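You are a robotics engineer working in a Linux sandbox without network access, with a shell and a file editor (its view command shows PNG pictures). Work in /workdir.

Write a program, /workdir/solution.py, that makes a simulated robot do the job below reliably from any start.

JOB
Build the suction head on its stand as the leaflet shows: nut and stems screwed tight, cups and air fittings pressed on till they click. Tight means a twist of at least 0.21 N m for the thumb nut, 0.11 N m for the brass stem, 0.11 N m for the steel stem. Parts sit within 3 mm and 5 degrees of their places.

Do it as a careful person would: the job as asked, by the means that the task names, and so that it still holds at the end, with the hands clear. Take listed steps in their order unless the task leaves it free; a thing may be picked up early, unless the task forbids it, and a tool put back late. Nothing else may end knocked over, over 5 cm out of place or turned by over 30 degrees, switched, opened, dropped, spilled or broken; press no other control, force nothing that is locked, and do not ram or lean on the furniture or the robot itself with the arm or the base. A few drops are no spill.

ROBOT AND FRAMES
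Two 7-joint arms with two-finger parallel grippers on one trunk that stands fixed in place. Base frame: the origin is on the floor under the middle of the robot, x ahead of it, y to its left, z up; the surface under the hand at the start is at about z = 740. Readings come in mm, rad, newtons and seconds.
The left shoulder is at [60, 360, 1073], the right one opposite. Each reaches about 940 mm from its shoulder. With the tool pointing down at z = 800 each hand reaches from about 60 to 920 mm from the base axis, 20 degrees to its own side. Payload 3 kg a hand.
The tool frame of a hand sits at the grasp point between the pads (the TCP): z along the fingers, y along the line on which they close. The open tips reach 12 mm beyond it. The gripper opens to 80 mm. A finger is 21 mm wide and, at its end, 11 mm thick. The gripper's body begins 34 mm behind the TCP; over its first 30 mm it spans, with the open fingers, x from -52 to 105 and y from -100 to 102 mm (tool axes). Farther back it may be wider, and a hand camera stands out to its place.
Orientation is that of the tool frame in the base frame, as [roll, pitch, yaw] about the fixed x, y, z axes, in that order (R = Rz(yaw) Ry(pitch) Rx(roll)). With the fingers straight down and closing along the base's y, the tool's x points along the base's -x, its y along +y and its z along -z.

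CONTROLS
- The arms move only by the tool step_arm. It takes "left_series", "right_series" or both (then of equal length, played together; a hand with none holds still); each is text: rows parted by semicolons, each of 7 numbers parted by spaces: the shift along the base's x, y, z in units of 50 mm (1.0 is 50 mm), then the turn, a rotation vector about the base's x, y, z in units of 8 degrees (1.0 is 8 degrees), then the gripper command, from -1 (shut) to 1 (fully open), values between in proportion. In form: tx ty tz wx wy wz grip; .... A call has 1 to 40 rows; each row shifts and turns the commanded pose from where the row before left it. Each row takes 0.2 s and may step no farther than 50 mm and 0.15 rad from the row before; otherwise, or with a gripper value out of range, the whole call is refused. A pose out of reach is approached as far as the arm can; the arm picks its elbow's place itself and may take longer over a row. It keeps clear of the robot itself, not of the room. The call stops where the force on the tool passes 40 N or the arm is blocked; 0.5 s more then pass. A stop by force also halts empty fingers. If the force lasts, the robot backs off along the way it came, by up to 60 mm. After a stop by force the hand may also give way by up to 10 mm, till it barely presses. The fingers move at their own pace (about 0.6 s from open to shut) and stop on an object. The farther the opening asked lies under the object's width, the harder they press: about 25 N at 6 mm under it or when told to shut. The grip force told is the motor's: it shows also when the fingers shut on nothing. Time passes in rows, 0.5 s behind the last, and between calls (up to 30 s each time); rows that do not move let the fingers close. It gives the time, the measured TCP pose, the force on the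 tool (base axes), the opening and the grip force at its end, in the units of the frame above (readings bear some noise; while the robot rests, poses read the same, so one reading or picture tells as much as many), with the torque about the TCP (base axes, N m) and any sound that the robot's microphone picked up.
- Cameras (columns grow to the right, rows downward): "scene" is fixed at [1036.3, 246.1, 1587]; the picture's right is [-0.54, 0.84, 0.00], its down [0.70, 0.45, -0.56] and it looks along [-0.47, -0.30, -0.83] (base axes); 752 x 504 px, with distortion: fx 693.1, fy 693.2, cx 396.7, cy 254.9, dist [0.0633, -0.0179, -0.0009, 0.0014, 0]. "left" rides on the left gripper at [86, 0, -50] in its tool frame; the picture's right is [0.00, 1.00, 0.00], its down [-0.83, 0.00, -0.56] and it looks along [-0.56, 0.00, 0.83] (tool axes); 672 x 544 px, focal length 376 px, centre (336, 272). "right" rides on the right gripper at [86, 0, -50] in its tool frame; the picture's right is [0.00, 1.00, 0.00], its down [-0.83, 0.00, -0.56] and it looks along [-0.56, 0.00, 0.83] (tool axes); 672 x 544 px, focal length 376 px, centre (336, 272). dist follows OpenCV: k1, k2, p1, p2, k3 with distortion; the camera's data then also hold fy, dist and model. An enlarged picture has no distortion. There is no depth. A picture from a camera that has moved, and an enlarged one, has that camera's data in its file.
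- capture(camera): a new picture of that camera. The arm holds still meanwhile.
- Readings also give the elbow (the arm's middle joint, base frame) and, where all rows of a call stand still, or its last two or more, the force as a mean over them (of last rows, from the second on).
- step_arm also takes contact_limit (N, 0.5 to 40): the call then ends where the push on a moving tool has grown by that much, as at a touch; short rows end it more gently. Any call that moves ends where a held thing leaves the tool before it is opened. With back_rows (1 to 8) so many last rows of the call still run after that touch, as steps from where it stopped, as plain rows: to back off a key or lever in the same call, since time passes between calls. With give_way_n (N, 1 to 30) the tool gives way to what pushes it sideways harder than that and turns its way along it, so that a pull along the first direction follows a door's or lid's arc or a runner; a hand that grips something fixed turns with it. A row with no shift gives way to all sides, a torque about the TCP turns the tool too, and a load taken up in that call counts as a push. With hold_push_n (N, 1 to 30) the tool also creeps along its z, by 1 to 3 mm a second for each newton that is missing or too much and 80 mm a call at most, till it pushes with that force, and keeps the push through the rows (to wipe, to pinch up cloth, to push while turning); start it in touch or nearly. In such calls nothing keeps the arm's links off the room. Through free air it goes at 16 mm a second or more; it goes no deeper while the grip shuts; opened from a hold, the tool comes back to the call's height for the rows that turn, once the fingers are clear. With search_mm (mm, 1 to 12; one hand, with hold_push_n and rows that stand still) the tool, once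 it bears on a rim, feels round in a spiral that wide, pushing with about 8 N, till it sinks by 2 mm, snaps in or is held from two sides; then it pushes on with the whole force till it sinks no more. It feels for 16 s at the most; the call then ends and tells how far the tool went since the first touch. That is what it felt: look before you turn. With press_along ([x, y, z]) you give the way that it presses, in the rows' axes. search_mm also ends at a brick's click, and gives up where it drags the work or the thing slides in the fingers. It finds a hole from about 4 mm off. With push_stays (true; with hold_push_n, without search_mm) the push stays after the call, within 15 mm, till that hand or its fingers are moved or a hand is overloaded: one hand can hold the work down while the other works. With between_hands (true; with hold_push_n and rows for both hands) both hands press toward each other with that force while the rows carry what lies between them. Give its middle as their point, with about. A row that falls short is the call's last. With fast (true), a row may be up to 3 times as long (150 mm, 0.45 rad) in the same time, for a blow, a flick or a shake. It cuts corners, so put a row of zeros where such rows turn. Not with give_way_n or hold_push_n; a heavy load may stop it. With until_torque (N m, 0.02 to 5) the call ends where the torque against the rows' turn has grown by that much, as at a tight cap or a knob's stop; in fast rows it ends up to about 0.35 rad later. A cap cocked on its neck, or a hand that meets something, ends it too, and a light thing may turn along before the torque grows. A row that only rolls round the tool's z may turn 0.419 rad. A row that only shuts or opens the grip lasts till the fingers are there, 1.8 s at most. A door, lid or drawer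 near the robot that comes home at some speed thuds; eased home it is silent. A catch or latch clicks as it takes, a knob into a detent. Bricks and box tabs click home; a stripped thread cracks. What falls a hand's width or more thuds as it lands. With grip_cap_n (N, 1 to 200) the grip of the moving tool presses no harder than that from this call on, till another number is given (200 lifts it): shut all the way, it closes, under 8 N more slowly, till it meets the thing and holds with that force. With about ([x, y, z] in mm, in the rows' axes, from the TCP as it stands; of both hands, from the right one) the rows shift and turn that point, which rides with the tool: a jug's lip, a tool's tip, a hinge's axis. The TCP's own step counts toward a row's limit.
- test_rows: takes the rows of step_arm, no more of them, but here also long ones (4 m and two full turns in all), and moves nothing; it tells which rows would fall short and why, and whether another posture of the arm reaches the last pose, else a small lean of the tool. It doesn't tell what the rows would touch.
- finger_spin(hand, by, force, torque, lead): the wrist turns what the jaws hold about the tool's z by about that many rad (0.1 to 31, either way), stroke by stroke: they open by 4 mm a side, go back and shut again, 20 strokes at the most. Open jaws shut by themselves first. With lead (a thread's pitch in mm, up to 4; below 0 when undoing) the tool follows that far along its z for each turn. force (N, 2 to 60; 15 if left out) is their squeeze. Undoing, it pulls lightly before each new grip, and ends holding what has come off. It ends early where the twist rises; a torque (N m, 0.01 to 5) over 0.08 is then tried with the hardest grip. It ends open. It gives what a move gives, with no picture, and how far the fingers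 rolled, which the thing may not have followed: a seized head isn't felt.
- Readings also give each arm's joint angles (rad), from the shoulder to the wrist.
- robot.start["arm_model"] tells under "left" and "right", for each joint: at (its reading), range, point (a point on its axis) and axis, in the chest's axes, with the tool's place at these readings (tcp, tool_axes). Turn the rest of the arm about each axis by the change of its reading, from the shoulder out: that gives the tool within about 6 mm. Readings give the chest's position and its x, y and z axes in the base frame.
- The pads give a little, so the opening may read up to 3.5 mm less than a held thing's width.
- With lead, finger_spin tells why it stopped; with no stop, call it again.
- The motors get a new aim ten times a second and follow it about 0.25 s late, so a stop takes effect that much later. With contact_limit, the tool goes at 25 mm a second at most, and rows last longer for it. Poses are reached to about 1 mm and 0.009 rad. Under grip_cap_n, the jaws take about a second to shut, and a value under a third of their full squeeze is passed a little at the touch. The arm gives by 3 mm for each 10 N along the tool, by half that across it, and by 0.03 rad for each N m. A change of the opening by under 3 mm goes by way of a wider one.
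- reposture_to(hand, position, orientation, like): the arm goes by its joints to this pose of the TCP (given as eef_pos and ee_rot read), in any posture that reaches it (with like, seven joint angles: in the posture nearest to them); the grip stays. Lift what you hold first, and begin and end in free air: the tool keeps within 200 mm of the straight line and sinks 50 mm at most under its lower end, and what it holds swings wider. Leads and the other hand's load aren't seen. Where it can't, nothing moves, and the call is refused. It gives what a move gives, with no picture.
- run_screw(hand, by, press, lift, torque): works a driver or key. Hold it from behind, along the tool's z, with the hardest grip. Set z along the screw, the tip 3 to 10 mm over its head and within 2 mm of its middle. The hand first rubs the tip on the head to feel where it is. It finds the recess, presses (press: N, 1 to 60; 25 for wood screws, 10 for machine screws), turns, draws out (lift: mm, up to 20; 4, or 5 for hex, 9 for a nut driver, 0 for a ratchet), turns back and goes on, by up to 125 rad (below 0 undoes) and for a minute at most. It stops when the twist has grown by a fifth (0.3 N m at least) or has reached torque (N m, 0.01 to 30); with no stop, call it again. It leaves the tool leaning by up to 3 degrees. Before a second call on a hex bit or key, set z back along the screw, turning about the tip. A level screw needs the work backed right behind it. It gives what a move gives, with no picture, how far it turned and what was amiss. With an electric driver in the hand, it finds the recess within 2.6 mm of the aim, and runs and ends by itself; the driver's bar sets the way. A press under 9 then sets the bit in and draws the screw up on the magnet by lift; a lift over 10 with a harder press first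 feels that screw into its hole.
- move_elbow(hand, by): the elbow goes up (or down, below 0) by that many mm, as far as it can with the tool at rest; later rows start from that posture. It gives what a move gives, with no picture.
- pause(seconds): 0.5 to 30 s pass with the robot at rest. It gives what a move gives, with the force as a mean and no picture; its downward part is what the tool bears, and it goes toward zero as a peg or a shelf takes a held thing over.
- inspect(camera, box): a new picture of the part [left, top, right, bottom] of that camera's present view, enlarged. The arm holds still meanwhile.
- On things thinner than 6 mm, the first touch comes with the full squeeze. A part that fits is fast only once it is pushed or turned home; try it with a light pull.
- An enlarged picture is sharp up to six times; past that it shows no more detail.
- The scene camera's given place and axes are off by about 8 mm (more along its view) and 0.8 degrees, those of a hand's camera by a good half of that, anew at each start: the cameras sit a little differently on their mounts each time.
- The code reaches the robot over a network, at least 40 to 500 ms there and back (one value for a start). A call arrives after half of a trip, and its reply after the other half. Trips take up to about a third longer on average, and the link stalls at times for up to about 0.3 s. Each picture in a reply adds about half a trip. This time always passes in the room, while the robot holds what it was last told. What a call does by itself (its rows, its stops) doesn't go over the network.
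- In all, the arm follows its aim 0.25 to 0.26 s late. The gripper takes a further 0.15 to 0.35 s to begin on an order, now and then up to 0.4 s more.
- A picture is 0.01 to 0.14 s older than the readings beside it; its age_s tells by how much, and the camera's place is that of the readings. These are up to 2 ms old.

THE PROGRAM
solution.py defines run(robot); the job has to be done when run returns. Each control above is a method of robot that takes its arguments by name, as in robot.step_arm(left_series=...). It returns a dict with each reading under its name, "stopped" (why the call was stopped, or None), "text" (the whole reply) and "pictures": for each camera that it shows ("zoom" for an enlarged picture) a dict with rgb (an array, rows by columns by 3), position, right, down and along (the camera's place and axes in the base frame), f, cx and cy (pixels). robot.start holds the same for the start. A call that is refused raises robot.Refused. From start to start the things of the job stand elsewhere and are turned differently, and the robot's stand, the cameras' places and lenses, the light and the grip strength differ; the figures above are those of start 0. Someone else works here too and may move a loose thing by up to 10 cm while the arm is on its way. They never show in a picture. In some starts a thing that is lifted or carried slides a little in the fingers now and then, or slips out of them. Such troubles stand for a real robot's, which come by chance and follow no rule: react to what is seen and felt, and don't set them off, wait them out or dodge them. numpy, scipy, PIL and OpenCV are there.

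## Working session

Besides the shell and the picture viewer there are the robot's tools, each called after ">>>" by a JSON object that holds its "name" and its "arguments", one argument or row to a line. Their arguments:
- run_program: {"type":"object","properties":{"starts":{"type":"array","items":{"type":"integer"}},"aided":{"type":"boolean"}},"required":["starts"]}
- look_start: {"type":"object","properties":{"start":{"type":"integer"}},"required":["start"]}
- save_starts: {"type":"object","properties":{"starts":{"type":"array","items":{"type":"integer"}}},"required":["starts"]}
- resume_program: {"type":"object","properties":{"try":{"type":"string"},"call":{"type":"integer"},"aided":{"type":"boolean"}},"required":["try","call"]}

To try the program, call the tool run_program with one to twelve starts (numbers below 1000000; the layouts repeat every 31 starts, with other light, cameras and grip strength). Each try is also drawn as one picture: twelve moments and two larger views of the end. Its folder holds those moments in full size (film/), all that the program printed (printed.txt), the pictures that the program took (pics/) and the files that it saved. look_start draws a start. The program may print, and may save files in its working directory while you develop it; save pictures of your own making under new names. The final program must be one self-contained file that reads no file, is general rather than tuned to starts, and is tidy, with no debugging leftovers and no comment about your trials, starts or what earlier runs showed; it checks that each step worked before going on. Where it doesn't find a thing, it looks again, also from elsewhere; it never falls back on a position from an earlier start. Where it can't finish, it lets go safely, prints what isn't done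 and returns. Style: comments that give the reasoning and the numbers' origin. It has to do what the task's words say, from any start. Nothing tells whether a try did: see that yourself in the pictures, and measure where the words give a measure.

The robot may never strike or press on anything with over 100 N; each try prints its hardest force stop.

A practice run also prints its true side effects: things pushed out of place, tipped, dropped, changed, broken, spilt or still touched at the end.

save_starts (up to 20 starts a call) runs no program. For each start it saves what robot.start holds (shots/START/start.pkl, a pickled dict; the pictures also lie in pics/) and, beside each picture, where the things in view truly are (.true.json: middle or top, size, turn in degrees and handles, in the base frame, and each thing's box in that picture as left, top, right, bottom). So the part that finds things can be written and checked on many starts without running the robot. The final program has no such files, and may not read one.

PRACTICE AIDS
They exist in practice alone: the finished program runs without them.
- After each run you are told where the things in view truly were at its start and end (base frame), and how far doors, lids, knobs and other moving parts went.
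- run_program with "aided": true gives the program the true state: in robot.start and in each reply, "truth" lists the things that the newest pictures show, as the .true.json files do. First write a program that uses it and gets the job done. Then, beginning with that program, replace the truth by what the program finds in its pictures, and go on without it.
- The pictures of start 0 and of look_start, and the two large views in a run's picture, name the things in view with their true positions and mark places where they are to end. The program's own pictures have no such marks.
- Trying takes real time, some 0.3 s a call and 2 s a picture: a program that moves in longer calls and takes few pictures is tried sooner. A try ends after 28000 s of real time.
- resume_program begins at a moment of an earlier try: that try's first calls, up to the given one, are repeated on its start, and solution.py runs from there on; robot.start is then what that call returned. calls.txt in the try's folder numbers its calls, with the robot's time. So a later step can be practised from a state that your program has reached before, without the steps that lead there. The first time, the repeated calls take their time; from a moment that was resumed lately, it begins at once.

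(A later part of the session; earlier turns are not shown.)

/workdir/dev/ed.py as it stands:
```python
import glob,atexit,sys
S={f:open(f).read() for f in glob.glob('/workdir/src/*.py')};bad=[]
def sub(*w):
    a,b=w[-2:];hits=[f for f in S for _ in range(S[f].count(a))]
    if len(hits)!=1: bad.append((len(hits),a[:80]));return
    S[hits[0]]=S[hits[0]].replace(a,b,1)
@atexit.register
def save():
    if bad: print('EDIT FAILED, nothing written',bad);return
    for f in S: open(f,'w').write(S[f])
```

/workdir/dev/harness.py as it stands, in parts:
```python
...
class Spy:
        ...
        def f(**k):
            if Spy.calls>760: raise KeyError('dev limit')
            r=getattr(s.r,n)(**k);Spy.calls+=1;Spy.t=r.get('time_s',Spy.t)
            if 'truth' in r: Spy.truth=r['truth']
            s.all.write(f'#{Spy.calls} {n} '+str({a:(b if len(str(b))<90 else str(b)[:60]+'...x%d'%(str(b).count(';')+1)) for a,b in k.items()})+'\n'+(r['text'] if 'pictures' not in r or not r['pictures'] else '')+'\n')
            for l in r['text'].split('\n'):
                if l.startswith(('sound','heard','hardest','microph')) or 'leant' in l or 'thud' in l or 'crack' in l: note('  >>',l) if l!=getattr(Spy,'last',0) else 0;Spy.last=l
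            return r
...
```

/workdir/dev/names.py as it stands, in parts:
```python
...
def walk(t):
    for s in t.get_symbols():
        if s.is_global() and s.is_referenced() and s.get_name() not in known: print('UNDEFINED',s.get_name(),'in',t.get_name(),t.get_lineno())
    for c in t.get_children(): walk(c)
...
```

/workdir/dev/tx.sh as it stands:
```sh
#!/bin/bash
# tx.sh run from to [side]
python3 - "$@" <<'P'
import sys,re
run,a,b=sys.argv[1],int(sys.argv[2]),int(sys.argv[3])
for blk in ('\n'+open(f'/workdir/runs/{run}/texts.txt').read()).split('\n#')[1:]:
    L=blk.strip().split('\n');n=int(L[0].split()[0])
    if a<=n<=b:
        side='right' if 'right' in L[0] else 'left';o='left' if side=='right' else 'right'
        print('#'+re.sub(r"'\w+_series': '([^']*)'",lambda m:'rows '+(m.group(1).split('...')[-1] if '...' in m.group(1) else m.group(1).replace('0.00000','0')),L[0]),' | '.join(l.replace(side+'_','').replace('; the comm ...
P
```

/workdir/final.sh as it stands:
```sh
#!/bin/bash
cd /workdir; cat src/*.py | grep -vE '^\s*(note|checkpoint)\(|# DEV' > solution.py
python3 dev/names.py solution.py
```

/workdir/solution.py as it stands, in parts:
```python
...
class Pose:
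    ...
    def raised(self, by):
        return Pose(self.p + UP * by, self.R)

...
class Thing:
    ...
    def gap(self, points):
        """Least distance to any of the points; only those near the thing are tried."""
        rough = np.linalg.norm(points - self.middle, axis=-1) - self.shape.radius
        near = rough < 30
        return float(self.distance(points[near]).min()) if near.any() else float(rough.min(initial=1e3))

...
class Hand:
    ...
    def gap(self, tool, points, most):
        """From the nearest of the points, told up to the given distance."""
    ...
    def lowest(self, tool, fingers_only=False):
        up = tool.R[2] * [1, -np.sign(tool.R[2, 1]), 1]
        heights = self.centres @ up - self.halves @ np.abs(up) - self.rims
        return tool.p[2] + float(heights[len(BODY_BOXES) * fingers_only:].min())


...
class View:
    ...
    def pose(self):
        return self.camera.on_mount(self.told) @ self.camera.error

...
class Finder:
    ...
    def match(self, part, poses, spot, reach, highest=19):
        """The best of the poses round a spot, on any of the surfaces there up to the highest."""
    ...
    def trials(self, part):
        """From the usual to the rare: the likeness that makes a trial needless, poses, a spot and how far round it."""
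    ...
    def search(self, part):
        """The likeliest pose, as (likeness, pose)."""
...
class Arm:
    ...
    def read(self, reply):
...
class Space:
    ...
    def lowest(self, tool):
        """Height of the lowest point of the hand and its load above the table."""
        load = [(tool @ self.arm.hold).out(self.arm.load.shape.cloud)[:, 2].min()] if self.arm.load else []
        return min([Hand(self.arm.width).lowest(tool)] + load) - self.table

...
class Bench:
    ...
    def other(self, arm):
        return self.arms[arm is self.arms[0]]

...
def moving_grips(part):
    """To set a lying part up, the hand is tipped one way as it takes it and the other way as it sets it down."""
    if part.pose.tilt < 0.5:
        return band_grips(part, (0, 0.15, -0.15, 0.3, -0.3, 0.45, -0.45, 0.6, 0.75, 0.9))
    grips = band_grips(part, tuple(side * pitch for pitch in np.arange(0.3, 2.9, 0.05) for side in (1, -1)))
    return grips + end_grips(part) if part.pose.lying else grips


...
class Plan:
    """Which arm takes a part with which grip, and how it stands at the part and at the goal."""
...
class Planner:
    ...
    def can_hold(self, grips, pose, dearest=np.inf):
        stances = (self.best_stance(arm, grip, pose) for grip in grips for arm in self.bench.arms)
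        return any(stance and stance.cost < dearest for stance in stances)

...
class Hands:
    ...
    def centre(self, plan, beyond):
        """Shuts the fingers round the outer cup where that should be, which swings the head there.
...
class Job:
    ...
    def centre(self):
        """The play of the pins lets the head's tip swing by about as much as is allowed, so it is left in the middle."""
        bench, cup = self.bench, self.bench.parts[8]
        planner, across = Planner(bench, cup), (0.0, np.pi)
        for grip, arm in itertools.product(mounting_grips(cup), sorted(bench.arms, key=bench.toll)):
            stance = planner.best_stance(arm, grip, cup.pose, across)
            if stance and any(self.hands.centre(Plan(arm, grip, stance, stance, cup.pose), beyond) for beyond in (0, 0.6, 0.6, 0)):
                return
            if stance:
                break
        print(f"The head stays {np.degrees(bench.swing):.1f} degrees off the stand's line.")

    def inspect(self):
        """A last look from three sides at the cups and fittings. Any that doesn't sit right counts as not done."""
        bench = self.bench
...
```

View /workdir/runs/047_start317/film.png

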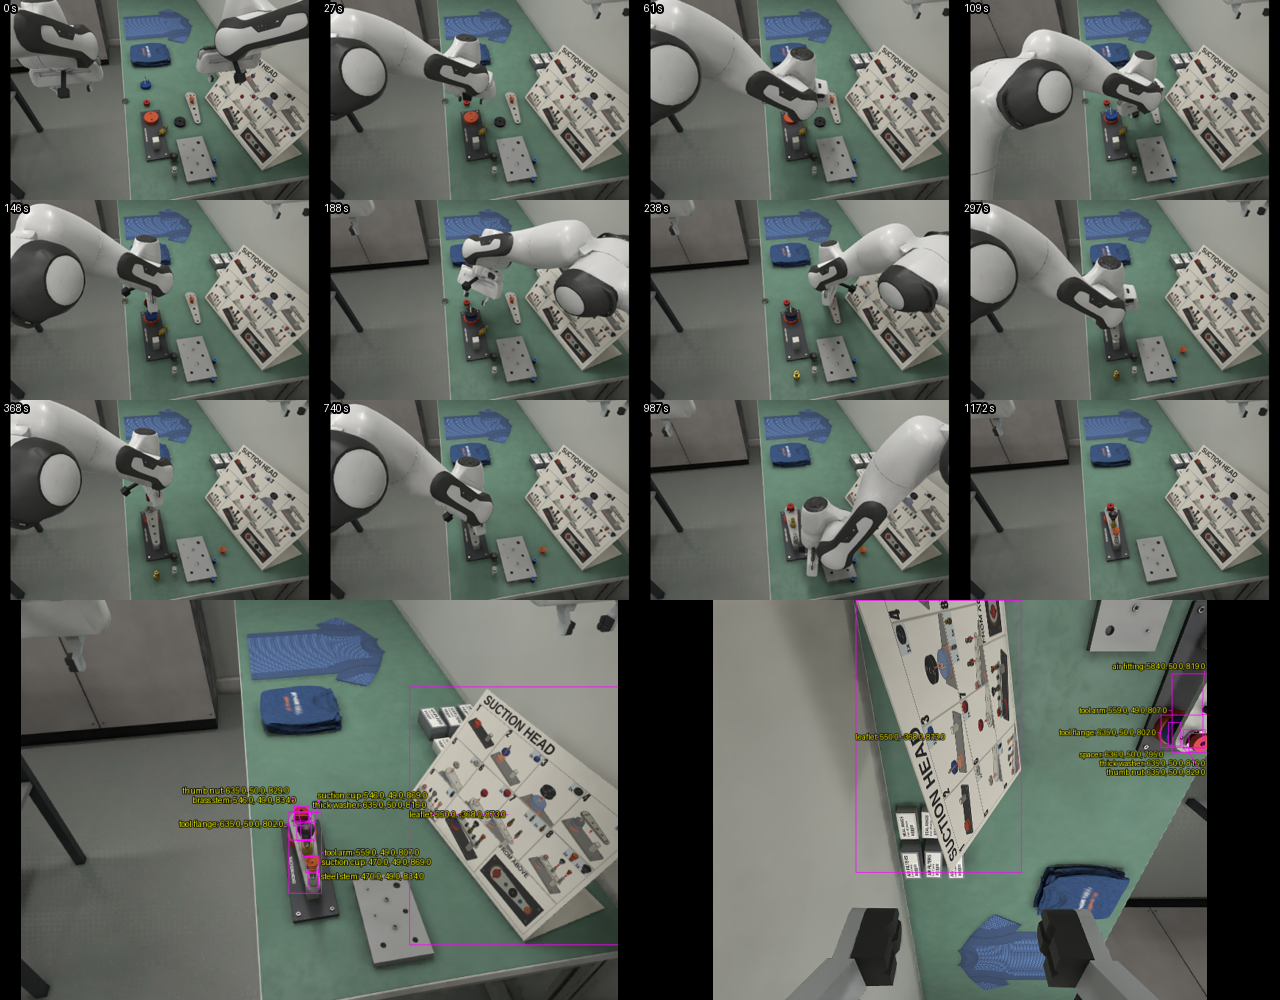

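```bash
cd /workdir && ls runs/047_start317/pics | tail -12; dev/tx.sh 047_start339 95 101 | cut -c1-260; grep -n "caught" -B3 runs/046_start308/log.txt | cut -c1-200
```

```text
403_left.json
403_left.png
410_zoom.json
410_zoom.png
411_left.json
411_left.png
413_zoom.json
413_zoom.png
415_zoom.json
415_zoom.png
418_zoom.json
418_zoom.png
#95 step_arm {rows x6, 'contact_limit': 6} time_s: 210.9 | eef_pos: [495.0, 25.2, 786.5] | ee_rot: [-3.14, 0.003, -1.044] | contact_force: [0.7, -0.6, 0.1] | gripper_width: 35.7 | finger_force: 0.1
#96 step_arm {rows .x4, 'contact_limit': 3} time_s: 212.4 | eef_pos: [495.7, 26.2, 781.4] | ee_rot: [-3.14, 0.003, -1.044] | contact_force: [0.8, -0.2, -0.4] | gripper_width: 35.7 | finger_force: 0.0
#97 step_arm {rows 0 0 0 0 0 0 -1.00000, 'grip_cap_n': 200} time_s: 213.6 | eef_pos: [496.5, 26.3, 781.0] | ee_rot: [-3.14, 0.003, -1.044] | contact_force: [2.3, 0.2, -0.4] | mean force: [1.57, 0.61, -0.1] | gripper_width: 20.6 | finger_force: 41.6
#98 step_arm {rows x6, 'contact_limit': 15} time_s: 215.1 | eef_pos: [496.4, 26.5, 791.5] | ee_rot: [-3.142, 0.005, -1.044] | contact_force: [3.8, 0.6, -1.2] | gripper_width: 20.6 | finger_force: 42.4 | stopped in row 2 (left hand): the force on the tool chang
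#99 step_arm {rows x5, 'contact_limit': 15} time_s: 216.7 | eef_pos: [496.4, 26.4, 809.3] | ee_rot: [-3.138, -0.002, -1.049] | contact_force: [5.5, 0.0, 1.0] | gripper_width: 20.6 | finger_force: 42.3 | stopped in row 3 (left hand): the force on the tool chang
#100 step_arm {rows x3, 'contact_limit': 15} time_s: 217.9 | eef_pos: [494.9, 26.4, 813.9] | ee_rot: [-3.136, -0.002, -1.051] | contact_force: [-0.3, 1.4, 4.2] | gripper_width: 20.6 | finger_force: 42.1 | stopped in row 1 (left hand): the force on the tool cha
#101 step_arm {rows x3, 'contact_limit': 15} time_s: 219.4 | eef_pos: [494.9, 26.3, 828.8] | ee_rot: [-3.138, -0.003, -1.049] | contact_force: [0.4, 1.3, 0.4] | gripper_width: 20.6 | finger_force: 42.5
49-[96 t=199 cpu=51] aside brass stem 8 ('left', (1.02), ([ 0.,  0., -1.]), ([ 0. ,  0. , 31.5]), ([376.  ,   4.  , 740.18]), 0.0, 0.0, (35.6, ([ 0.,  0., 50.])))
50-[98 t=205 cpu=51] sight brass stem [-0.26  0.35 -0.  ] -0.000 0.764 0.514
51-[101 t=211 cpu=51] width 20.600 21.600 [ 0.97  0.86 -0.22] 200
52:[102 t=212 cpu=51] SETBACK the left hand is caught
53:[103 t=214 cpu=51] SETBACK the left hand is caught
```

```bash
cd /workdir && awk '/^#9[89] |^#100 /{p=1} /^#101 /{p=0} p' runs/047_start339/texts.txt | grep -i "stopp\|^#" | cut -c1-420; grep -n "^STAND" -B3 -A12 src/20_shapes.py; python3 - <<'EOF'
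import json,glob
from PIL import Image
r='runs/047_start317/pics/'
ims=[Image.open(r+f'{n}_zoom.png').convert('RGB').resize((420,420)) for n in (413,415,418)]
fs=sorted(glob.glob('runs/047_start339/pics/*.png'))
print([f.split('/')[-1] for f in fs if 90<int(f.split('/')[-1][:3])<135])
M=Image.new('RGB',(1260,420))
for i,m in enumerate(ims): M.paste(m,(420*i,0))
M.save('v/m1.png')
EOF
sed -n 88,102p runs/047_start339/calls.txt | cut -c1-150
```

```text
#98 step_arm {'left_series': '0.00000 0.00000 0.20144 -0.00000 -0.00000 -0.00000 -1.00000;...x6', 'contact_limit': 15}
stopped in row 2 (left hand): the force on the tool changed by as much as was asked; the commanded pose now lies on the row's line, as far along as the tool got
#99 step_arm {'left_series': '0.00000 0.00000 0.19930 -0.00000 -0.00000 -0.00000 -1.00000;...x5', 'contact_limit': 15}
stopped in row 3 (left hand): the force on the tool changed by as much as was asked; the commanded pose now lies on the row's line, as far along as the tool got
#100 step_arm {'left_series': '0.00000 0.00000 0.22060 -0.00000 0.00000 -0.00000 -1.00000; ...x3', 'contact_limit': 15}
stopped in row 1 (left hand): the force on the tool changed by as much as was asked; the commanded pose now lies on the row's line, as far along as the tool got
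34-
35-PIN_RADIUS = 18.0  # the stand's pins, the flange's dowels and their holes all lie on this circle
36-SEAT_TOP = 30.0
37:STAND = Shape([
38-    box(-53.7, 198.9, -44.8, 44.8, 0, 9.6, "slate"),
39-    one_colour("orange", [(0, 9.6), (31.85, 9.6), (31.85, SEAT_TOP - 1.2), (30.4, SEAT_TOP), (0, SEAT_TOP)]),
40-    peg(2.95, SEAT_TOP, 38, (PIN_RADIUS, 0)), peg(2.95, SEAT_TOP, 38, (-PIN_RADIUS, 0)),
41-    box(134.8, 158.4, -11.9, 11.9, 9.6, 61.8, "pale")],
42-    [(1.95, x, y, 14.3) for x in (-42.3, 187.5) for y in (-33, 33)], spacing=7)
43-TRAY_TOP = 16.0
44-TRAY_ON_BENCH = Pose([219.6, 139.9, 0])  # the tray is bolted down beside the stand
45-WALL = 590.0  # the wall behind the bench, along the stand's y
46-TRAY = Shape([box(-87.2, 87.2, -55, 55, 0, TRAY_TOP, "grey"),
47-              peg(1.8, TRAY_TOP, 24, (-60, -30), 1), peg(1.8, TRAY_TOP, 24, (0, -30), 1),
48-              peg(4.3, TRAY_TOP, 20, (-30, 0), 0.8), peg(4.3, TRAY_TOP, 20, (30, 0), 0.8)],
49-             [(7, -60, 30, TRAY_TOP), (5.2, 0, 30, TRAY_TOP), (5.2, 60, 30, TRAY_TOP), (5.2, 60, -30, TRAY_TOP)],
['095_zoom.png', '101_zoom.png', '104_zoom.png', '105_left.png', '106_zoom.png', '112_zoom.png', '113_left.png', '114_zoom.png', '116_zoom.png', '131_zoom.png']
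88 198.7 s step_arm
89 202.1 s step_arm
90 202.2 s inspect
91 202.4 s capture
92 203.0 s inspect
93 208.0 s step_arm
94 208.1 s inspect
95 210.9 s step_arm
96 212.4 s step_arm
97 213.6 s step_arm
98 215.1 s step_arm
99 216.7 s step_arm
100 217.9 s step_arm
101 219.4 s step_arm
102 225.1 s step_arm
```

View /workdir/v/m1.png

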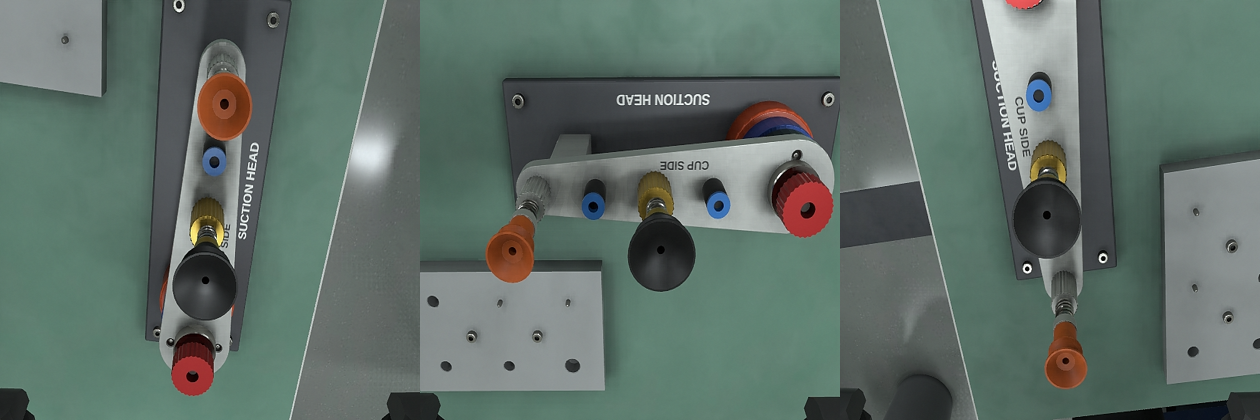

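```bash
cd /workdir && cp -r src dev/src_b047 && ./final.sh; python3 -c "import solution; print('ok')"; python3 - <<'EOF'
import ast,re
src=open('/workdir/solution.py').read();t=ast.parse(src)
for f in ast.walk(t):
    if isinstance(f,ast.FunctionDef):
        st={n.id for n in ast.walk(f) if isinstance(n,ast.Name) and isinstance(n.ctx,ast.Store)}|{a.arg for a in f.args.args}
        ld={n.id for n in ast.walk(f) if isinstance(n,ast.Name) and isinstance(n.ctx,ast.Load)}
        u=st-ld-{'_','self','cls'}
        if u: print(f.name,f.lineno,u)
at={n.attr for n in ast.walk(t) if isinstance(n,ast.Attribute) and isinstance(n.ctx,ast.Store)}
al={n.attr for n in ast.walk(t) if isinstance(n,ast.Attribute) and isinstance(n.ctx,ast.Load)}
print('attrs never read',at-al)
print('max line',max(map(len,src.split('\n'))), sum(len(l)>130 for l in src.split('\n')))
print([ (i+1,l.strip()[:80]) for i,l in enumerate(src.split('\n')) if re.search(r'open\(|pickle|truth|\btrial|\btry \d|start \d|earlier run|debug|TODO|time\.sleep',l)])
print('\n\n\n\n' in src)
EOF
sed -n 1,30p solution.py; tail -14 solution.py
```

```text
ok
edges 227 {'eye'}
attrs never read set()
max line 139 5
[(1047, 'def trials(self, part):'), (1048, '"""From the usual to the rare: the likeness that makes a trial needless, poses, '), (1066, 'for enough, *trial in self.trials(part):'), (1069, 'best = max(best, self.match(part, *trial), key=lambda match: match[0])')]
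False
"""Builds the suction head on its stand."""

import collections
import functools
import itertools
import re

import cv2
import numpy as np
from scipy import ndimage
from scipy.spatial.transform import Rotation

# ---------------------------------------------------------------------------
# Geometry: poses and solids. Lengths are mm, angles rad, forces N.
# ---------------------------------------------------------------------------

UP = np.array([0.0, 0.0, 1.0])


class Setback(Exception):
    """A step didn't work; it may be tried anew."""

    weight = 1


class Lost(Setback):
    """The whole bench was searched in vain; there is little point in doing that often."""

    weight = 5

            except Exception as trouble:
                print(f"While standing back: {trouble}.")


def run(robot):
    job = Job(robot)
    try:
        job.build()
    except Exception as trouble:  # also what wasn't foreseen must not leave a hand among the things
        print(f"Giving up: {trouble}.")
    if job.bench.stand:
        job.stand_back()
    undone = [part.name for part in job.bench.parts if not part.done]
    print("Not done: " + ", ".join(undone) if undone else "The suction head is built.")
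```

```bash
cd /workdir && sed -n 1040,1075p solution.py; grep -n "guess" src/37_finder.py; awk 'length>130{print FILENAME":"FNR": "$0}' solution.py; sed -n 222,232p solution.py
```

```text
        """It neither floats (a washer's height is allowed for, as that may be unseen yet) nor is sunk in anything."""
        cloud = thing.cloud
        heights = cloud[:, 2] - self.table - self.ground[Chart.cells(cloud)]
        gaps = np.min([heights] + [other.distance(cloud) for other in near], axis=0)
        twin = any(isinstance(other, Part) and length(other.middle - thing.middle) < 9 for other in near)
        return -4.2 < gaps.min() < 10 and np.mean(gaps < -3) < 0.05 and not twin and self.region[Chart.cells(thing.middle)]

    def trials(self, part):
        """From the usual to the rare: the likeness that makes a trial needless, poses, a spot and how far round it."""
        for spot in self.spots(part, False):
            yield part.sure, self.arm_poses(spot) if part.shape is ARM else part.poses(spot, [0]), spot, 12
        lying = self.spots(part, True) if len(part.topples) else []
        for spot in lying:
            yield part.sure, part.poses(spot, part.topples), spot, 18
        for spot in self.fixtures() if part.shape is not ARM else []:
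            yield part.sure, part.poses(spot, [0]), spot, 12
        # Propped on an edge, a part may have any tilt.
        for spot in lying:
            yield 0.85 * part.sure, part.poses(spot, np.radians([35, 110, 145])), spot, 12
        # One that fell may also lie on top of the head, or beneath its arm.
        for spot in self.fixtures(19) if part.last_place is not None and part.shape is not ARM else []:
            yield 0.85 * part.sure, part.poses(spot, [0, *part.topples]), spot, 12, 85

    def search(self, part):
        """The likeliest pose, as (likeness, pose)."""
        best = (0.0, None)
        for enough, *trial in self.trials(part):
            if best[0] > enough:
                break
            best = max(best, self.match(part, *trial), key=lambda match: match[0])
        return best


# ---------------------------------------------------------------------------
# An arm: what it can reach, and its controls in terms of poses.
# ---------------------------------------------------------------------------
solution.py:1382:             while pose.p[2] - 10 > least and self.lowest(pose) - 10 > self.LOW and self.gap(pose.raised(-10)) > self.TRAVEL_GAP + 5:
solution.py:1832:     grips = [Grip(Pose([above, aside, height / 2], [[0, 0, -1], [-side, 0, 0], [0, side, 0]]), height, 3 + 0.12 * (above + abs(aside)))
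solution.py:2048:             lines = [(centre + part.pose.R[:, 0] * along, part.pose.R[:, 1] * side) for along in (0, -30, -55, 30, 60) for side in (1, -1)]
solution.py:2488:                 if other not in waiting or waiting.count(other) < 2 and Planner(bench, other).can_hold(moving_grips(other), other.pose):
solution.py:2591:             if stance and any(self.hands.centre(Plan(arm, grip, stance, stance, cup.pose), beyond) for beyond in (0, 0.6, 0.6, 0)):
    def distance(self, points):
        across = (points[..., :2] @ self.normals.T - self.offsets).max(-1)
        along = np.maximum(self.bottom - points[..., 2], points[..., 2] - self.top)
        return np.minimum(np.maximum(across, along), 0) + np.hypot(np.maximum(across, 0), np.maximum(along, 0))

    def edges(self, eye):
        return self.lines

    def skin(self, spacing):
        low, high = self.corners.min(0), self.corners.max(0)
        grid = np.stack(np.meshgrid(*(np.arange(a + spacing / 2, b, spacing) for a, b in zip(low, high))), -1)
```

```bash
cd /workdir/dev && cat > e.py <<'EOF'
from ed import *
sub("def trials(self, part):","def guesses(self, part):")
sub("the likeness that makes a trial needless","the likeness that makes a guess needless")
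sub("for enough, *trial in self.trials(part):","for enough, *guess in self.guesses(part):")
sub("self.match(part, *trial)","self.match(part, *guess)")
sub("""            while pose.p[2] - 10 > least and self.lowest(pose) - 10 > self.LOW and self.gap(pose.raised(-10)) > self.TRAVEL_GAP + 5:
""","""            while pose.p[2] - 10 > least and self.lowest(pose) - 10 > self.LOW \\
                    and self.gap(pose.raised(-10)) > self.TRAVEL_GAP + 5:
""")
sub("""[0, side, 0]]), height, 3 + 0.12 * (above + abs(aside)))
""","""[0, side, 0]]),
                  height, 3 + 0.12 * (above + abs(aside)))
""")
sub("""part.pose.R[:, 1] * side) for along in (0, -30, -55, 30, 60) for side in (1, -1)]
""","""part.pose.R[:, 1] * side)
                     for along in (0, -30, -55, 30, 60) for side in (1, -1)]
""")
sub("""waiting.count(other) < 2 and Planner(bench, other).can_hold(moving_grips(other), other.pose):
""","""waiting.count(other) < 2 \\
                        and Planner(bench, other).can_hold(moving_grips(other), other.pose):
""")
sub("""            if stance and any(self.hands.centre(Plan(arm, grip, stance, stance, cup.pose), beyond) for beyond in (0, 0.6, 0.6, 0)):
                return
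            if stance:
                break
""","""            if stance:
                plan = Plan(arm, grip, stance, stance, cup.pose)
                if any(self.hands.centre(plan, beyond) for beyond in (0, 0.6, 0.6, 0)):
                    return
                break
""")
EOF
python3 e.py; cd ..; ./final.sh; python3 -c "import solution; print('ok')"; grep -nE "note\(|checkpoint|DEV" solution.py; md5sum solution.py; cp solution.py dev/final_a.py
```

```text
ok
54e3e1b580ea3fff93ceb5f575f2718c  solution.py
```

>>> {"name": "run_program", "arguments": {
  "starts": [342,343,345,349,350,352,354,355,357,360,362,366]
}}

```text
start 342: the program ran to its end; ended at 1062 s after 331 calls; force stops 0; side effects: none; picture: runs/048_start342/film.png
truly, at the start (base frame, mm): tool flange middle [883.0, 70.0, 772.0], turned 130.0 degrees; spacer middle [797.0, 71.0, 747.0], turned -89.0 degrees; tool arm middle [811.0, -84.0, 745.0], turned 20.0 degrees; thick washer middle [627.0, -46.0, 744.0], turned -150.0 degrees; brass stem middle [604.0, 58.0, 780.0], turned 81.0 degrees; suction cup middle [634.0, -165.0, 753.0], turned 11.0 degrees; steel stem middle [557.0, 27.0, 780.0], turned -50.0 degrees; suction cup middle [491.0, -79.0, 769.0], turned 43.0 degrees; air fitting middle [395.0, -178.0, 754.0], turned 14.0 degrees; air fitting middle [358.0, 130.0, 754.0], turned 96.0 degrees; thumb nut middle [550.0, 127.0, 749.0], turned -2.0 degrees; leaflet middle [603.0, -352.0, 873.0], turned -169.0 degrees
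truly, at the end (base frame, mm): tool flange middle [685.0, 50.0, 802.0], turned 179.0 degrees; spacer middle [685.0, 50.0, 795.0], turned -1.0 degrees; tool arm middle [609.0, 50.0, 807.0], turned 180.0 degrees; thick washer middle [686.0, 50.0, 816.0], turned -149.0 degrees; brass stem middle [595.0, 50.0, 834.0], turned 6.0 degrees; suction cup middle [595.0, 50.0, 869.0], turned 26.0 degrees; steel stem middle [519.0, 50.0, 834.0], turned 105.0 degrees; suction cup middle [519.0, 50.0, 869.0], turned 58.0 degrees; air fitting middle [633.0, 50.0, 819.0], turned 120.0 degrees; air fitting middle [557.0, 50.0, 819.0], turned 96.0 degrees; thumb nut middle [685.0, 50.0, 829.0], turned -29.0 degrees; leaflet middle [603.0, -352.0, 873.0], turned -169.0 degrees
The tool flange is in place.
The spacer is in place.
The tool arm is in place.
The washer is in place.
The thumb nut is tight.
The brass stem is tight.
The steel stem is tight.
The black cup has clicked.
The orange cup has clicked.
The inner air fitting has clicked.
The outer air fitting has clicked.
The suction head is built.

start 343: the program ran to its end; ended at 612 s after 194 calls; force stops 0; side effects: none; picture: runs/048_start343/film.png
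truly, at the start (base frame, mm): tool flange middle [630.0, 126.0, 772.0], turned 38.0 degrees; spacer middle [805.0, 10.0, 747.0], turned -124.0 degrees; tool arm middle [826.0, -137.0, 745.0], turned 13.0 degrees; thick washer middle [893.0, 75.0, 744.0], turned -147.0 degrees; brass stem middle [620.0, -34.0, 770.0], turned 177.0 degrees; suction cup middle [452.0, 49.0, 753.0], turned 71.0 degrees; steel stem middle [523.0, 120.0, 770.0], turned -117.0 degrees; suction cup middle [734.0, -163.0, 763.0], turned 147.0 degrees; air fitting middle [368.0, -10.0, 754.0], turned -31.0 degrees; air fitting middle [570.0, 45.0, 764.0], turned -18.0 degrees; thumb nut middle [437.0, 105.0, 749.0], turned 30.0 degrees; leaflet middle [590.0, -356.0, 873.0], turned -176.0 degrees
truly, at the end (base frame, mm): tool flange middle [685.0, 50.0, 802.0], turned 0.0 degrees; spacer middle [686.0, 49.0, 795.0], turned 0.0 degrees; tool arm middle [609.0, 49.0, 807.0], turned -180.0 degrees; thick washer middle [893.0, 75.0, 744.0], turned -147.0 degrees; brass stem middle [620.0, -34.0, 770.0], turned 177.0 degrees; suction cup middle [452.0, 49.0, 753.0], turned 71.0 degrees; steel stem middle [523.0, 120.0, 770.0], turned -117.0 degrees; suction cup middle [595.0, -90.0, 753.0], turned -93.0 degrees; air fitting middle [368.0, -10.0, 754.0], turned -31.0 degrees; air fitting middle [392.0, 51.0, 755.0], turned 87.0 degrees; thumb nut middle [437.0, 105.0, 749.0], turned 30.0 degrees; leaflet middle [590.0, -356.0, 873.0], turned -176.0 degrees
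The tool flange is in place.
The spacer is in place.
The tool arm is in place.
Setback: there is no way to grip the washer.
Setback: there is no way to grip the washer.
Setback: there is no way to grip the washer.
Setback: there is no way to grip the washer.
Setback: there is no way to grip the washer.
Setback: there is no way to grip the washer.
Setback: there is no way to grip the washer.
Setback: there is no way to grip the washer.
Setback: there is no way to grip the washer.
Setback: there is no way to grip the washer.
Setback: there is no way to grip the washer.
Setback: there is no way to grip the washer.
Giving up: there is no way to grip the washer.
Not done: washer, thumb nut, brass stem, steel stem, black cup, orange cup, inner air fitting, outer air fitting

start 345: the program ran to its end; ended at 1001 s after 339 calls; force stops 0; side effects: none; picture: runs/048_start345/film.png
truly, at the start (base frame, mm): tool flange middle [776.0, 47.0, 772.0], turned -125.0 degrees; spacer middle [883.0, 60.0, 747.0], turned -105.0 degrees; tool arm middle [819.0, -158.0, 745.0], turned -12.0 degrees; thick washer middle [602.0, 140.0, 744.0], turned -7.0 degrees; brass stem middle [520.0, 44.0, 780.0], turned 61.0 degrees; suction cup middle [681.0, -85.0, 753.0], turned 122.0 degrees; steel stem middle [628.0, -186.0, 770.0], turned 47.0 degrees; suction cup middle [297.0, -60.0, 753.0], turned 161.0 degrees; air fitting middle [603.0, -56.0, 754.0], turned 17.0 degrees; air fitting middle [555.0, -73.0, 754.0], turned 0.0 degrees; thumb nut middle [694.0, 116.0, 749.0], turned 47.0 degrees; leaflet middle [535.0, -353.0, 873.0], turned 178.0 degrees; seal carton middle [875.0, -375.0, 755.0], turned -178.0 degrees; seal carton middle [872.0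, -432.0, 755.0], turned 177.0 degrees
truly, at the end (base frame, mm): tool flange middle [635.0, 50.0, 802.0], turned 179.0 degrees; spacer middle [635.0, 50.0, 795.0], turned -1.0 degrees; tool arm middle [558.0, 50.0, 807.0], turned 180.0 degrees; thick washer middle [634.0, 50.0, 816.0], turned -6.0 degrees; brass stem middle [545.0, 50.0, 834.0], turned 152.0 degrees; suction cup middle [545.0, 50.0, 869.0], turned 121.0 degrees; steel stem middle [469.0, 50.0, 834.0], turned 50.0 degrees; suction cup middle [469.0, 50.0, 869.0], turned -139.0 degrees; air fitting middle [583.0, 50.0, 819.0], turned 92.0 degrees; air fitting middle [507.0, 50.0, 819.0], turned -75.0 degrees; thumb nut middle [635.0, 50.0, 829.0], turned 49.0 degrees; leaflet middle [535.0, -353.0, 873.0], turned 178.0 degrees
The tool flange is in place.
The spacer is in place.
The tool arm is in place.
The washer is in place.
The thumb nut is tight.
The brass stem is tight.
The steel stem is tight.
The black cup has clicked.
The orange cup has clicked.
The inner air fitting has clicked.
The outer air fitting has clicked.
The suction head is built.

start 349: the program ran to its end; ended at 1037 s after 320 calls; force stops 0; side effects: none; picture: runs/048_start349/film.png
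truly, at the start (base frame, mm): tool flange middle [824.0, 75.0, 772.0], turned 38.0 degrees; spacer middle [550.0, 228.0, 747.0], turned -30.0 degrees; tool arm middle [768.0, 209.0, 745.0], turned -130.0 degrees; thick washer middle [752.0, -4.0, 744.0], turned 94.0 degrees; brass stem middle [675.0, 45.0, 770.0], turned 118.0 degrees; suction cup middle [698.0, 190.0, 753.0], turned 68.0 degrees; steel stem middle [569.0, -224.0, 770.0], turned 67.0 degrees; suction cup middle [624.0, 239.0, 753.0], turned 178.0 degrees; air fitting middle [628.0, -89.0, 754.0], turned -71.0 degrees; air fitting middle [517.0, 90.0, 764.0], turned 81.0 degrees; thumb nut middle [671.0, 316.0, 749.0], turned 85.0 degrees; leaflet middle [848.0, -172.0, 873.0], turned -139.0 degrees
truly, at the end (base frame, mm): tool flange middle [590.0, 166.0, 802.0], turned -136.0 degrees; spacer middle [590.0, 166.0, 795.0], turned 44.0 degrees; tool arm middle [536.0, 112.0, 807.0], turned -135.0 degrees; thick washer middle [590.0, 166.0, 816.0], turned 107.0 degrees; brass stem middle [527.0, 103.0, 834.0], turned 79.0 degrees; suction cup middle [527.0, 103.0, 869.0], turned 22.0 degrees; steel stem middle [472.0, 50.0, 834.0], turned 67.0 degrees; suction cup middle [472.0, 50.0, 869.0], turned 72.0 degrees; air fitting middle [554.0, 130.0, 819.0], turned 18.0 degrees; air fitting middle [500.0, 76.0, 819.0], turned -9.0 degrees; thumb nut middle [590.0, 166.0, 829.0], turned 46.0 degrees
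The tool flange is in place.
The spacer is in place.
The tool arm is in place.
The washer is in place.
The thumb nut is tight.
The brass stem is tight.
The steel stem is tight.
The black cup has clicked.
The orange cup has clicked.
The inner air fitting has clicked.
The outer air fitting has clicked.
The suction head is built.

start 350: the program ran to its end; ended at 1012 s after 348 calls; force stops 0; side effects: none; picture: runs/048_start350/film.png
truly, at the start (base frame, mm): tool flange middle [875.0, -33.0, 772.0], turned -24.0 degrees; spacer middle [765.0, -115.0, 747.0], turned 161.0 degrees; tool arm middle [659.0, -207.0, 745.0], turned -172.0 degrees; thick washer middle [759.0, -28.0, 744.0], turned -94.0 degrees; brass stem middle [596.0, -82.0, 770.0], turned -81.0 degrees; suction cup middle [582.0, -149.0, 753.0], turned 92.0 degrees; steel stem middle [443.0, 15.0, 780.0], turned -157.0 degrees; suction cup middle [370.0, -165.0, 769.0], turned 37.0 degrees; air fitting middle [456.0, 78.0, 754.0], turned 177.0 degrees; air fitting middle [325.0, -298.0, 754.0], turned -88.0 degrees; thumb nut middle [740.0, 35.0, 749.0], turned -114.0 degrees; leaflet middle [577.0, -412.0, 873.0], turned 166.0 degrees; seal carton middle [875.0, -425.0, 755.0], turned -178.0 degrees; seal carton middle [872.0, -482.0, 755.0], turned 177.0 degrees
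truly, at the end (base frame, mm): tool flange middle [635.0, 0.0, 802.0], turned 180.0 degrees; spacer middle [635.0, 0.0, 795.0], turned 0.0 degrees; tool arm middle [559.0, 0.0, 807.0], turned -180.0 degrees; thick washer middle [636.0, 0.0, 816.0], turned 175.0 degrees; brass stem middle [546.0, 0.0, 834.0], turned -73.0 degrees; suction cup middle [546.0, 0.0, 869.0], turned 108.0 degrees; steel stem middle [470.0, 0.0, 834.0], turned 143.0 degrees; suction cup middle [470.0, 0.0, 869.0], turned 52.0 degrees; air fitting middle [508.0, 0.0, 819.0], turned 27.0 degrees; air fitting middle [584.0, 0.0, 819.0], turned 93.0 degrees; thumb nut middle [635.0, 0.0, 829.0], turned -124.0 degrees; leaflet middle [577.0, -412.0, 873.0], turned 166.0 degrees
Setback: the tool flange has slid in the fingers.
The tool flange is in place.
The spacer is in place.
The tool arm is in place.
Setback: the washer isn't where it should be.
The washer is in place.
The thumb nut is tight.
The brass stem is tight.
The steel stem is tight.
The black cup has clicked.
The orange cup has clicked.
The inner air fitting has clicked.
The outer air fitting has clicked.
The suction head is built.

start 352: the program ran to its end; ended at 1162 s after 361 calls; force stops 0; side effects: none; picture: runs/048_start352/film.png
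truly, at the start (base frame, mm): tool flange middle [762.0, 43.0, 772.0], turned 117.0 degrees; spacer middle [881.0, -44.0, 747.0], turned 9.0 degrees; tool arm middle [696.0, -121.0, 745.0], turned 3.0 degrees; thick washer middle [671.0, 84.0, 744.0], turned 127.0 degrees; brass stem middle [772.0, -187.0, 770.0], turned -100.0 degrees; suction cup middle [702.0, -75.0, 753.0], turned 161.0 degrees; steel stem middle [576.0, 40.0, 780.0], turned -53.0 degrees; suction cup middle [640.0, -106.0, 763.0], turned 17.0 degrees; air fitting middle [412.0, 66.0, 754.0], turned 30.0 degrees; air fitting middle [536.0, -184.0, 754.0], turned -106.0 degrees; thumb nut middle [697.0, -206.0, 749.0], turned 72.0 degrees; leaflet middle [538.0, -389.0, 873.0], turned 176.0 degrees; seal carton middle [875.0, -425.0, 755.0], turned -178.0 degrees
truly, at the end (base frame, mm): tool flange middle [635.0, 0.0, 802.0], turned 179.0 degrees; spacer middle [635.0, 0.0, 795.0], turned -1.0 degrees; tool arm middle [559.0, 0.0, 807.0], turned 180.0 degrees; thick washer middle [635.0, 0.0, 816.0], turned 141.0 degrees; brass stem middle [545.0, 0.0, 834.0], turned -85.0 degrees; suction cup middle [546.0, 0.0, 869.0], turned 161.0 degrees; steel stem middle [469.0, 0.0, 834.0], turned -92.0 degrees; suction cup middle [470.0, 0.0, 869.0], turned 17.0 degrees; air fitting middle [507.0, 0.0, 819.0], turned 121.0 degrees; air fitting middle [583.0, 0.0, 819.0], turned -16.0 degrees; thumb nut middle [635.0, 0.0, 829.0], turned 62.0 degrees; leaflet middle [538.0, -389.0, 873.0], turned 176.0 degrees
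The tool flange is in place.
The spacer is in place.
The tool arm is in place.
The washer is in place.
The thumb nut is tight.
The brass stem is tight.
The steel stem is tight.
The black cup has clicked.
The orange cup has clicked.
The inner air fitting has clicked.
The outer air fitting has clicked.
The suction head is built.

start 354: the program ran to its end; ended at 959 s after 351 calls; force stops 0; side effects: none; picture: runs/048_start354/film.png
truly, at the start (base frame, mm): tool flange middle [791.0, 293.0, 772.0], turned -51.0 degrees; spacer middle [691.0, 343.0, 747.0], turned 141.0 degrees; tool arm middle [781.0, 67.0, 745.0], turned -146.0 degrees; thick washer middle [672.0, -33.0, 744.0], turned 105.0 degrees; brass stem middle [527.0, 80.0, 780.0], turned 49.0 degrees; suction cup middle [627.0, 56.0, 753.0], turned -123.0 degrees; steel stem middle [443.0, 39.0, 780.0], turned -71.0 degrees; suction cup middle [832.0, 79.0, 763.0], turned 135.0 degrees; air fitting middle [585.0, -197.0, 754.0], turned 66.0 degrees; air fitting middle [445.0, -16.0, 754.0], turned 72.0 degrees; thumb nut middle [657.0, 257.0, 749.0], turned -166.0 degrees; leaflet middle [802.0, -172.0, 873.0], turned -138.0 degrees
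truly, at the end (base frame, mm): tool flange middle [591.0, 166.0, 802.0], turned 44.0 degrees; spacer middle [590.0, 167.0, 795.0], turned -137.0 degrees; tool arm middle [537.0, 112.0, 807.0], turned -135.0 degrees; thick washer middle [591.0, 166.0, 816.0], turned 120.0 degrees; brass stem middle [527.0, 103.0, 834.0], turned 125.0 degrees; suction cup middle [527.0, 103.0, 869.0], turned -4.0 degrees; steel stem middle [473.0, 49.0, 834.0], turned -35.0 degrees; suction cup middle [473.0, 49.0, 869.0], turned -121.0 degrees; air fitting middle [554.0, 129.0, 819.0], turned -96.0 degrees; air fitting middle [500.0, 76.0, 819.0], turned 131.0 degrees; thumb nut middle [591.0, 166.0, 829.0], turned -170.0 degrees
Setback: the stand and the leaflet are nowhere to be seen.
Setback: the tool flange has slid in the fingers.
The tool flange is in place.
The spacer is in place.
The tool arm is in place.
The washer is in place.
The thumb nut is tight.
The brass stem is tight.
Setback: the steel stem has slid in the fingers.
The steel stem is tight.
The black cup has clicked.
The orange cup has clicked.
The inner air fitting has clicked.
The outer air fitting has clicked.
The suction head is built.

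start 355: the program ran to its end; ended at 1112 s after 380 calls; force stops 0; side effects: none; picture: runs/048_start355/film.png
truly, at the start (base frame, mm): tool flange middle [920.0, -162.0, 772.0], turned -83.0 degrees; spacer middle [809.0, -261.0, 747.0], turned -105.0 degrees; tool arm middle [709.0, -208.0, 745.0], turned -92.0 degrees; thick washer middle [543.0, -290.0, 744.0], turned -134.0 degrees; brass stem middle [670.0, -54.0, 780.0], turned -159.0 degrees; suction cup middle [716.0, -218.0, 763.0], turned 78.0 degrees; steel stem middle [446.0, -38.0, 770.0], turned 174.0 degrees; suction cup middle [423.0, -258.0, 753.0], turned 97.0 degrees; air fitting middle [480.0, -281.0, 754.0], turned 141.0 degrees; air fitting middle [570.0, -75.0, 764.0], turned 5.0 degrees; thumb nut middle [784.0, 31.0, 749.0], turned -17.0 degrees; leaflet middle [662.0, -458.0, 873.0], turned -179.0 degrees
truly, at the end (base frame, mm): tool flange middle [735.0, -50.0, 802.0], turned 179.0 degrees; spacer middle [735.0, -51.0, 795.0], turned 179.0 degrees; tool arm middle [659.0, -51.0, 807.0], turned 180.0 degrees; thick washer middle [735.0, -50.0, 816.0], turned -128.0 degrees; brass stem middle [645.0, -51.0, 834.0], turned -80.0 degrees; suction cup middle [645.0, -51.0, 869.0], turned 110.0 degrees; steel stem middle [569.0, -51.0, 834.0], turned 179.0 degrees; suction cup middle [569.0, -51.0, 869.0], turned 112.0 degrees; air fitting middle [683.0, -50.0, 818.0], turned -69.0 degrees; air fitting middle [607.0, -51.0, 819.0], turned -130.0 degrees; thumb nut middle [735.0, -50.0, 829.0], turned -25.0 degrees; leaflet middle [662.0, -458.0, 873.0], turned -179.0 degrees
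The tool flange is in place.
The spacer is in place.
The tool arm is in place.
The washer is in place.
The thumb nut is tight.
The brass stem is tight.
The steel stem is tight.
The black cup has clicked.
The orange cup has clicked.
The inner air fitting has clicked.
The outer air fitting has clicked.
The inner air fitting has clicked.
The suction head is built.

start 357: the program ran to its end; ended at 892 s after 305 calls; force stops 0; side effects: none; picture: runs/048_start357/film.png
truly, at the start (base frame, mm): tool flange middle [676.0, 240.0, 772.0], turned 18.0 degrees; spacer middle [741.0, 359.0, 747.0], turned 84.0 degrees; tool arm middle [730.0, 112.0, 745.0], turned -156.0 degrees; thick washer middle [498.0, 233.0, 744.0], turned 84.0 degrees; brass stem middle [833.0, 83.0, 770.0], turned -94.0 degrees; suction cup middle [629.0, 19.0, 753.0], turned 159.0 degrees; steel stem middle [417.0, 9.0, 770.0], turned 46.0 degrees; suction cup middle [481.0, -31.0, 753.0], turned 145.0 degrees; air fitting middle [642.0, -105.0, 754.0], turned -121.0 degrees; air fitting middle [510.0, 52.0, 764.0], turned -151.0 degrees; thumb nut middle [836.0, 266.0, 749.0], turned 87.0 degrees; leaflet middle [824.0, -137.0, 873.0], turned -141.0 degrees
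truly, at the end (base frame, mm): tool flange middle [590.0, 166.0, 802.0], turned 44.0 degrees; spacer middle [590.0, 166.0, 795.0], turned -137.0 degrees; tool arm middle [536.0, 113.0, 807.0], turned -135.0 degrees; thick washer middle [590.0, 166.0, 816.0], turned 83.0 degrees; brass stem middle [527.0, 103.0, 834.0], turned 12.0 degrees; suction cup middle [527.0, 103.0, 869.0], turned 158.0 degrees; steel stem middle [472.0, 50.0, 834.0], turned 78.0 degrees; suction cup middle [472.0, 50.0, 869.0], turned 129.0 degrees; air fitting middle [554.0, 130.0, 819.0], turned 133.0 degrees; air fitting middle [499.0, 76.0, 819.0], turned 29.0 degrees; thumb nut middle [590.0, 166.0, 829.0], turned 44.0 degrees
The tool flange is in place.
The spacer is in place.
The tool arm is in place.
The washer is in place.
The thumb nut is tight.
The brass stem is tight.
The steel stem is tight.
The black cup has clicked.
The orange cup has clicked.
The inner air fitting has clicked.
The outer air fitting has clicked.
The suction head is built.

start 360: the program ran to its end; ended at 1034 s after 345 calls; force stops 0; side effects: none; picture: runs/048_start360/film.png
truly, at the start (base frame, mm): tool flange middle [698.0, 211.0, 772.0], turned -105.0 degrees; spacer middle [828.0, 190.0, 747.0], turned 82.0 degrees; tool arm middle [814.0, -60.0, 745.0], turned -139.0 degrees; thick washer middle [770.0, -1.0, 744.0], turned 109.0 degrees; brass stem middle [568.0, 109.0, 770.0], turned -121.0 degrees; suction cup middle [711.0, 58.0, 753.0], turned 117.0 degrees; steel stem middle [589.0, 40.0, 780.0], turned -118.0 degrees; suction cup middle [653.0, -32.0, 753.0], turned 126.0 degrees; air fitting middle [640.0, -250.0, 754.0], turned 131.0 degrees; air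 fitting middle [397.0, -104.0, 754.0], turned 100.0 degrees; thumb nut middle [856.0, 277.0, 749.0], turned 10.0 degrees; leaflet middle [899.0, -259.0, 873.0], turned -135.0 degrees
truly, at the end (base frame, mm): tool flange middle [661.0, 96.0, 802.0], turned 44.0 degrees; spacer middle [662.0, 96.0, 795.0], turned -137.0 degrees; tool arm middle [607.0, 42.0, 807.0], turned -135.0 degrees; thick washer middle [662.0, 96.0, 816.0], turned 15.0 degrees; brass stem middle [598.0, 32.0, 834.0], turned -151.0 degrees; suction cup middle [598.0, 32.0, 869.0], turned -124.0 degrees; steel stem middle [544.0, -21.0, 834.0], turned -119.0 degrees; suction cup middle [544.0, -21.0, 869.0], turned 66.0 degrees; air fitting middle [625.0, 59.0, 819.0], turned 115.0 degrees; air fitting middle [571.0, 5.0, 819.0], turned 144.0 degrees; thumb nut middle [661.0, 96.0, 829.0], turned 30.0 degrees
The tool flange is in place.
The spacer is in place.
The tool arm is in place.
The washer is in place.
The thumb nut is tight.
The brass stem is tight.
The steel stem is tight.
The black cup has clicked.
Setback: the orange cup doesn't click.
The orange cup has clicked.
The inner air fitting has clicked.
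The outer air fitting has clicked.
The suction head is built.

start 362: the program ran to its end; ended at 2826 s after 749 calls; force stops 0; side effects: none; picture: runs/048_start362/film.png
truly, at the start (base frame, mm): tool flange middle [780.0, 172.0, 772.0], turned -31.0 degrees; spacer middle [889.0, 61.0, 747.0], turned -19.0 degrees; tool arm middle [766.0, -37.0, 745.0], turned -90.0 degrees; thick washer middle [696.0, 196.0, 744.0], turned 63.0 degrees; brass stem middle [626.0, 172.0, 770.0], turned -76.0 degrees; suction cup middle [586.0, -70.0, 753.0], turned 56.0 degrees; steel stem middle [585.0, 14.0, 780.0], turned 14.0 degrees; suction cup middle [749.0, 7.0, 763.0], turned -105.0 degrees; air fitting middle [409.0, -62.0, 754.0], turned -94.0 degrees; air fitting middle [613.0, 44.0, 764.0], turned -50.0 degrees; thumb nut middle [818.0, 300.0, 749.0], turned -92.0 degrees
truly, at the end (base frame, mm): tool flange middle [661.0, 96.0, 802.0], turned 44.0 degrees; spacer middle [661.0, 96.0, 795.0], turned 43.0 degrees; tool arm middle [606.0, 42.0, 807.0], turned -135.0 degrees; thick washer middle [661.0, 96.0, 816.0], turned 116.0 degrees; brass stem middle [597.0, 33.0, 834.0], turned -86.0 degrees; suction cup middle [473.0, -141.0, 753.0], turned 11.0 degrees; steel stem middle [560.0, 34.0, 759.0], turned 56.0 degrees; suction cup middle [744.0, 242.0, 753.0], turned -91.0 degrees; air fitting middle [409.0, -62.0, 754.0], turned -94.0 degrees; air fitting middle [472.0, -91.0, 755.0], turned -35.0 degrees; thumb nut middle [661.0, 96.0, 829.0], turned -145.0 degrees
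Setback: the stand and the leaflet are nowhere to be seen.
Setback: the spacer has slipped.
The tool flange is in place.
Setback: the steel stem isn't where it should be.
The spacer is in place.
Setback: the steel stem isn't where it should be.
The tool arm is in place.
The washer is in place.
The thumb nut is tight.
The brass stem is tight.
Setback: there is no way to grip the steel stem.
Setback: there is no way to grip the steel stem.
Setback: there is no way to grip the steel stem.
Setback: there is no way to grip the steel stem.
Setback: the steel stem isn't where it should be.
Setback: there is no way to grip the steel stem.
Setback: the steel stem isn't where it should be.
Setback: there is no way to grip the steel stem.
Setback: there is no way to grip the steel stem.
Setback: there is no way to grip the steel stem.
Setback: there is no way to grip the steel stem.
Giving up: there are too many steps to mount the steel stem.
Not done: steel stem, black cup, orange cup, inner air fitting, outer air fitting

start 366: the program ran to its end; ended at 1146 s after 350 calls; force stops 0; side effects: none; picture: runs/048_start366/film.png
truly, at the start (base frame, mm): tool flange middle [633.0, 48.0, 772.0], turned 41.0 degrees; spacer middle [789.0, 340.0, 747.0], turned -66.0 degrees; tool arm middle [721.0, 1.0, 745.0], turned -125.0 degrees; thick washer middle [688.0, 120.0, 744.0], turned 51.0 degrees; brass stem middle [720.0, 186.0, 770.0], turned -13.0 degrees; suction cup middle [498.0, -120.0, 769.0], turned -163.0 degrees; steel stem middle [493.0, -30.0, 770.0], turned 80.0 degrees; suction cup middle [751.0, 14.0, 763.0], turned -176.0 degrees; air fitting middle [535.0, 124.0, 764.0], turned -175.0 degrees; air fitting middle [477.0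, 131.0, 754.0], turned -54.0 degrees; thumb nut middle [795.0, 190.0, 749.0], turned -129.0 degrees; leaflet middle [842.0, -169.0, 873.0], turned -142.0 degrees
truly, at the end (base frame, mm): tool flange middle [591.0, 167.0, 802.0], turned 44.0 degrees; spacer middle [590.0, 166.0, 795.0], turned 44.0 degrees; tool arm middle [537.0, 112.0, 807.0], turned -135.0 degrees; thick washer middle [591.0, 166.0, 816.0], turned -24.0 degrees; brass stem middle [527.0, 103.0, 834.0], turned -41.0 degrees; suction cup middle [527.0, 103.0, 869.0], turned -148.0 degrees; steel stem middle [473.0, 49.0, 834.0], turned 95.0 degrees; suction cup middle [473.0, 49.0, 869.0], turned -176.0 degrees; air fitting middle [500.0, 76.0, 819.0], turned -154.0 degrees; air fitting middle [554.0, 130.0, 819.0], turned -145.0 degrees; thumb nut middle [591.0, 167.0, 829.0], turned -164.0 degrees
The tool flange is in place.
The spacer is in place.
Setback: the outer air fitting has slipped.
The tool arm is in place.
The washer is in place.
The thumb nut is tight.
The brass stem is tight.
The steel stem is tight.
The black cup has clicked.
The orange cup has clicked.
The inner air fitting has clicked.
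The outer air fitting has clicked.
The suction head is built.
```

>>> {"name": "save_starts", "arguments": {
  "starts": [343]
}}

```text
shots/343: start.pkl, pics/000_scene.true.json, pics/000_right.true.json, pics/000_left.true.json
```

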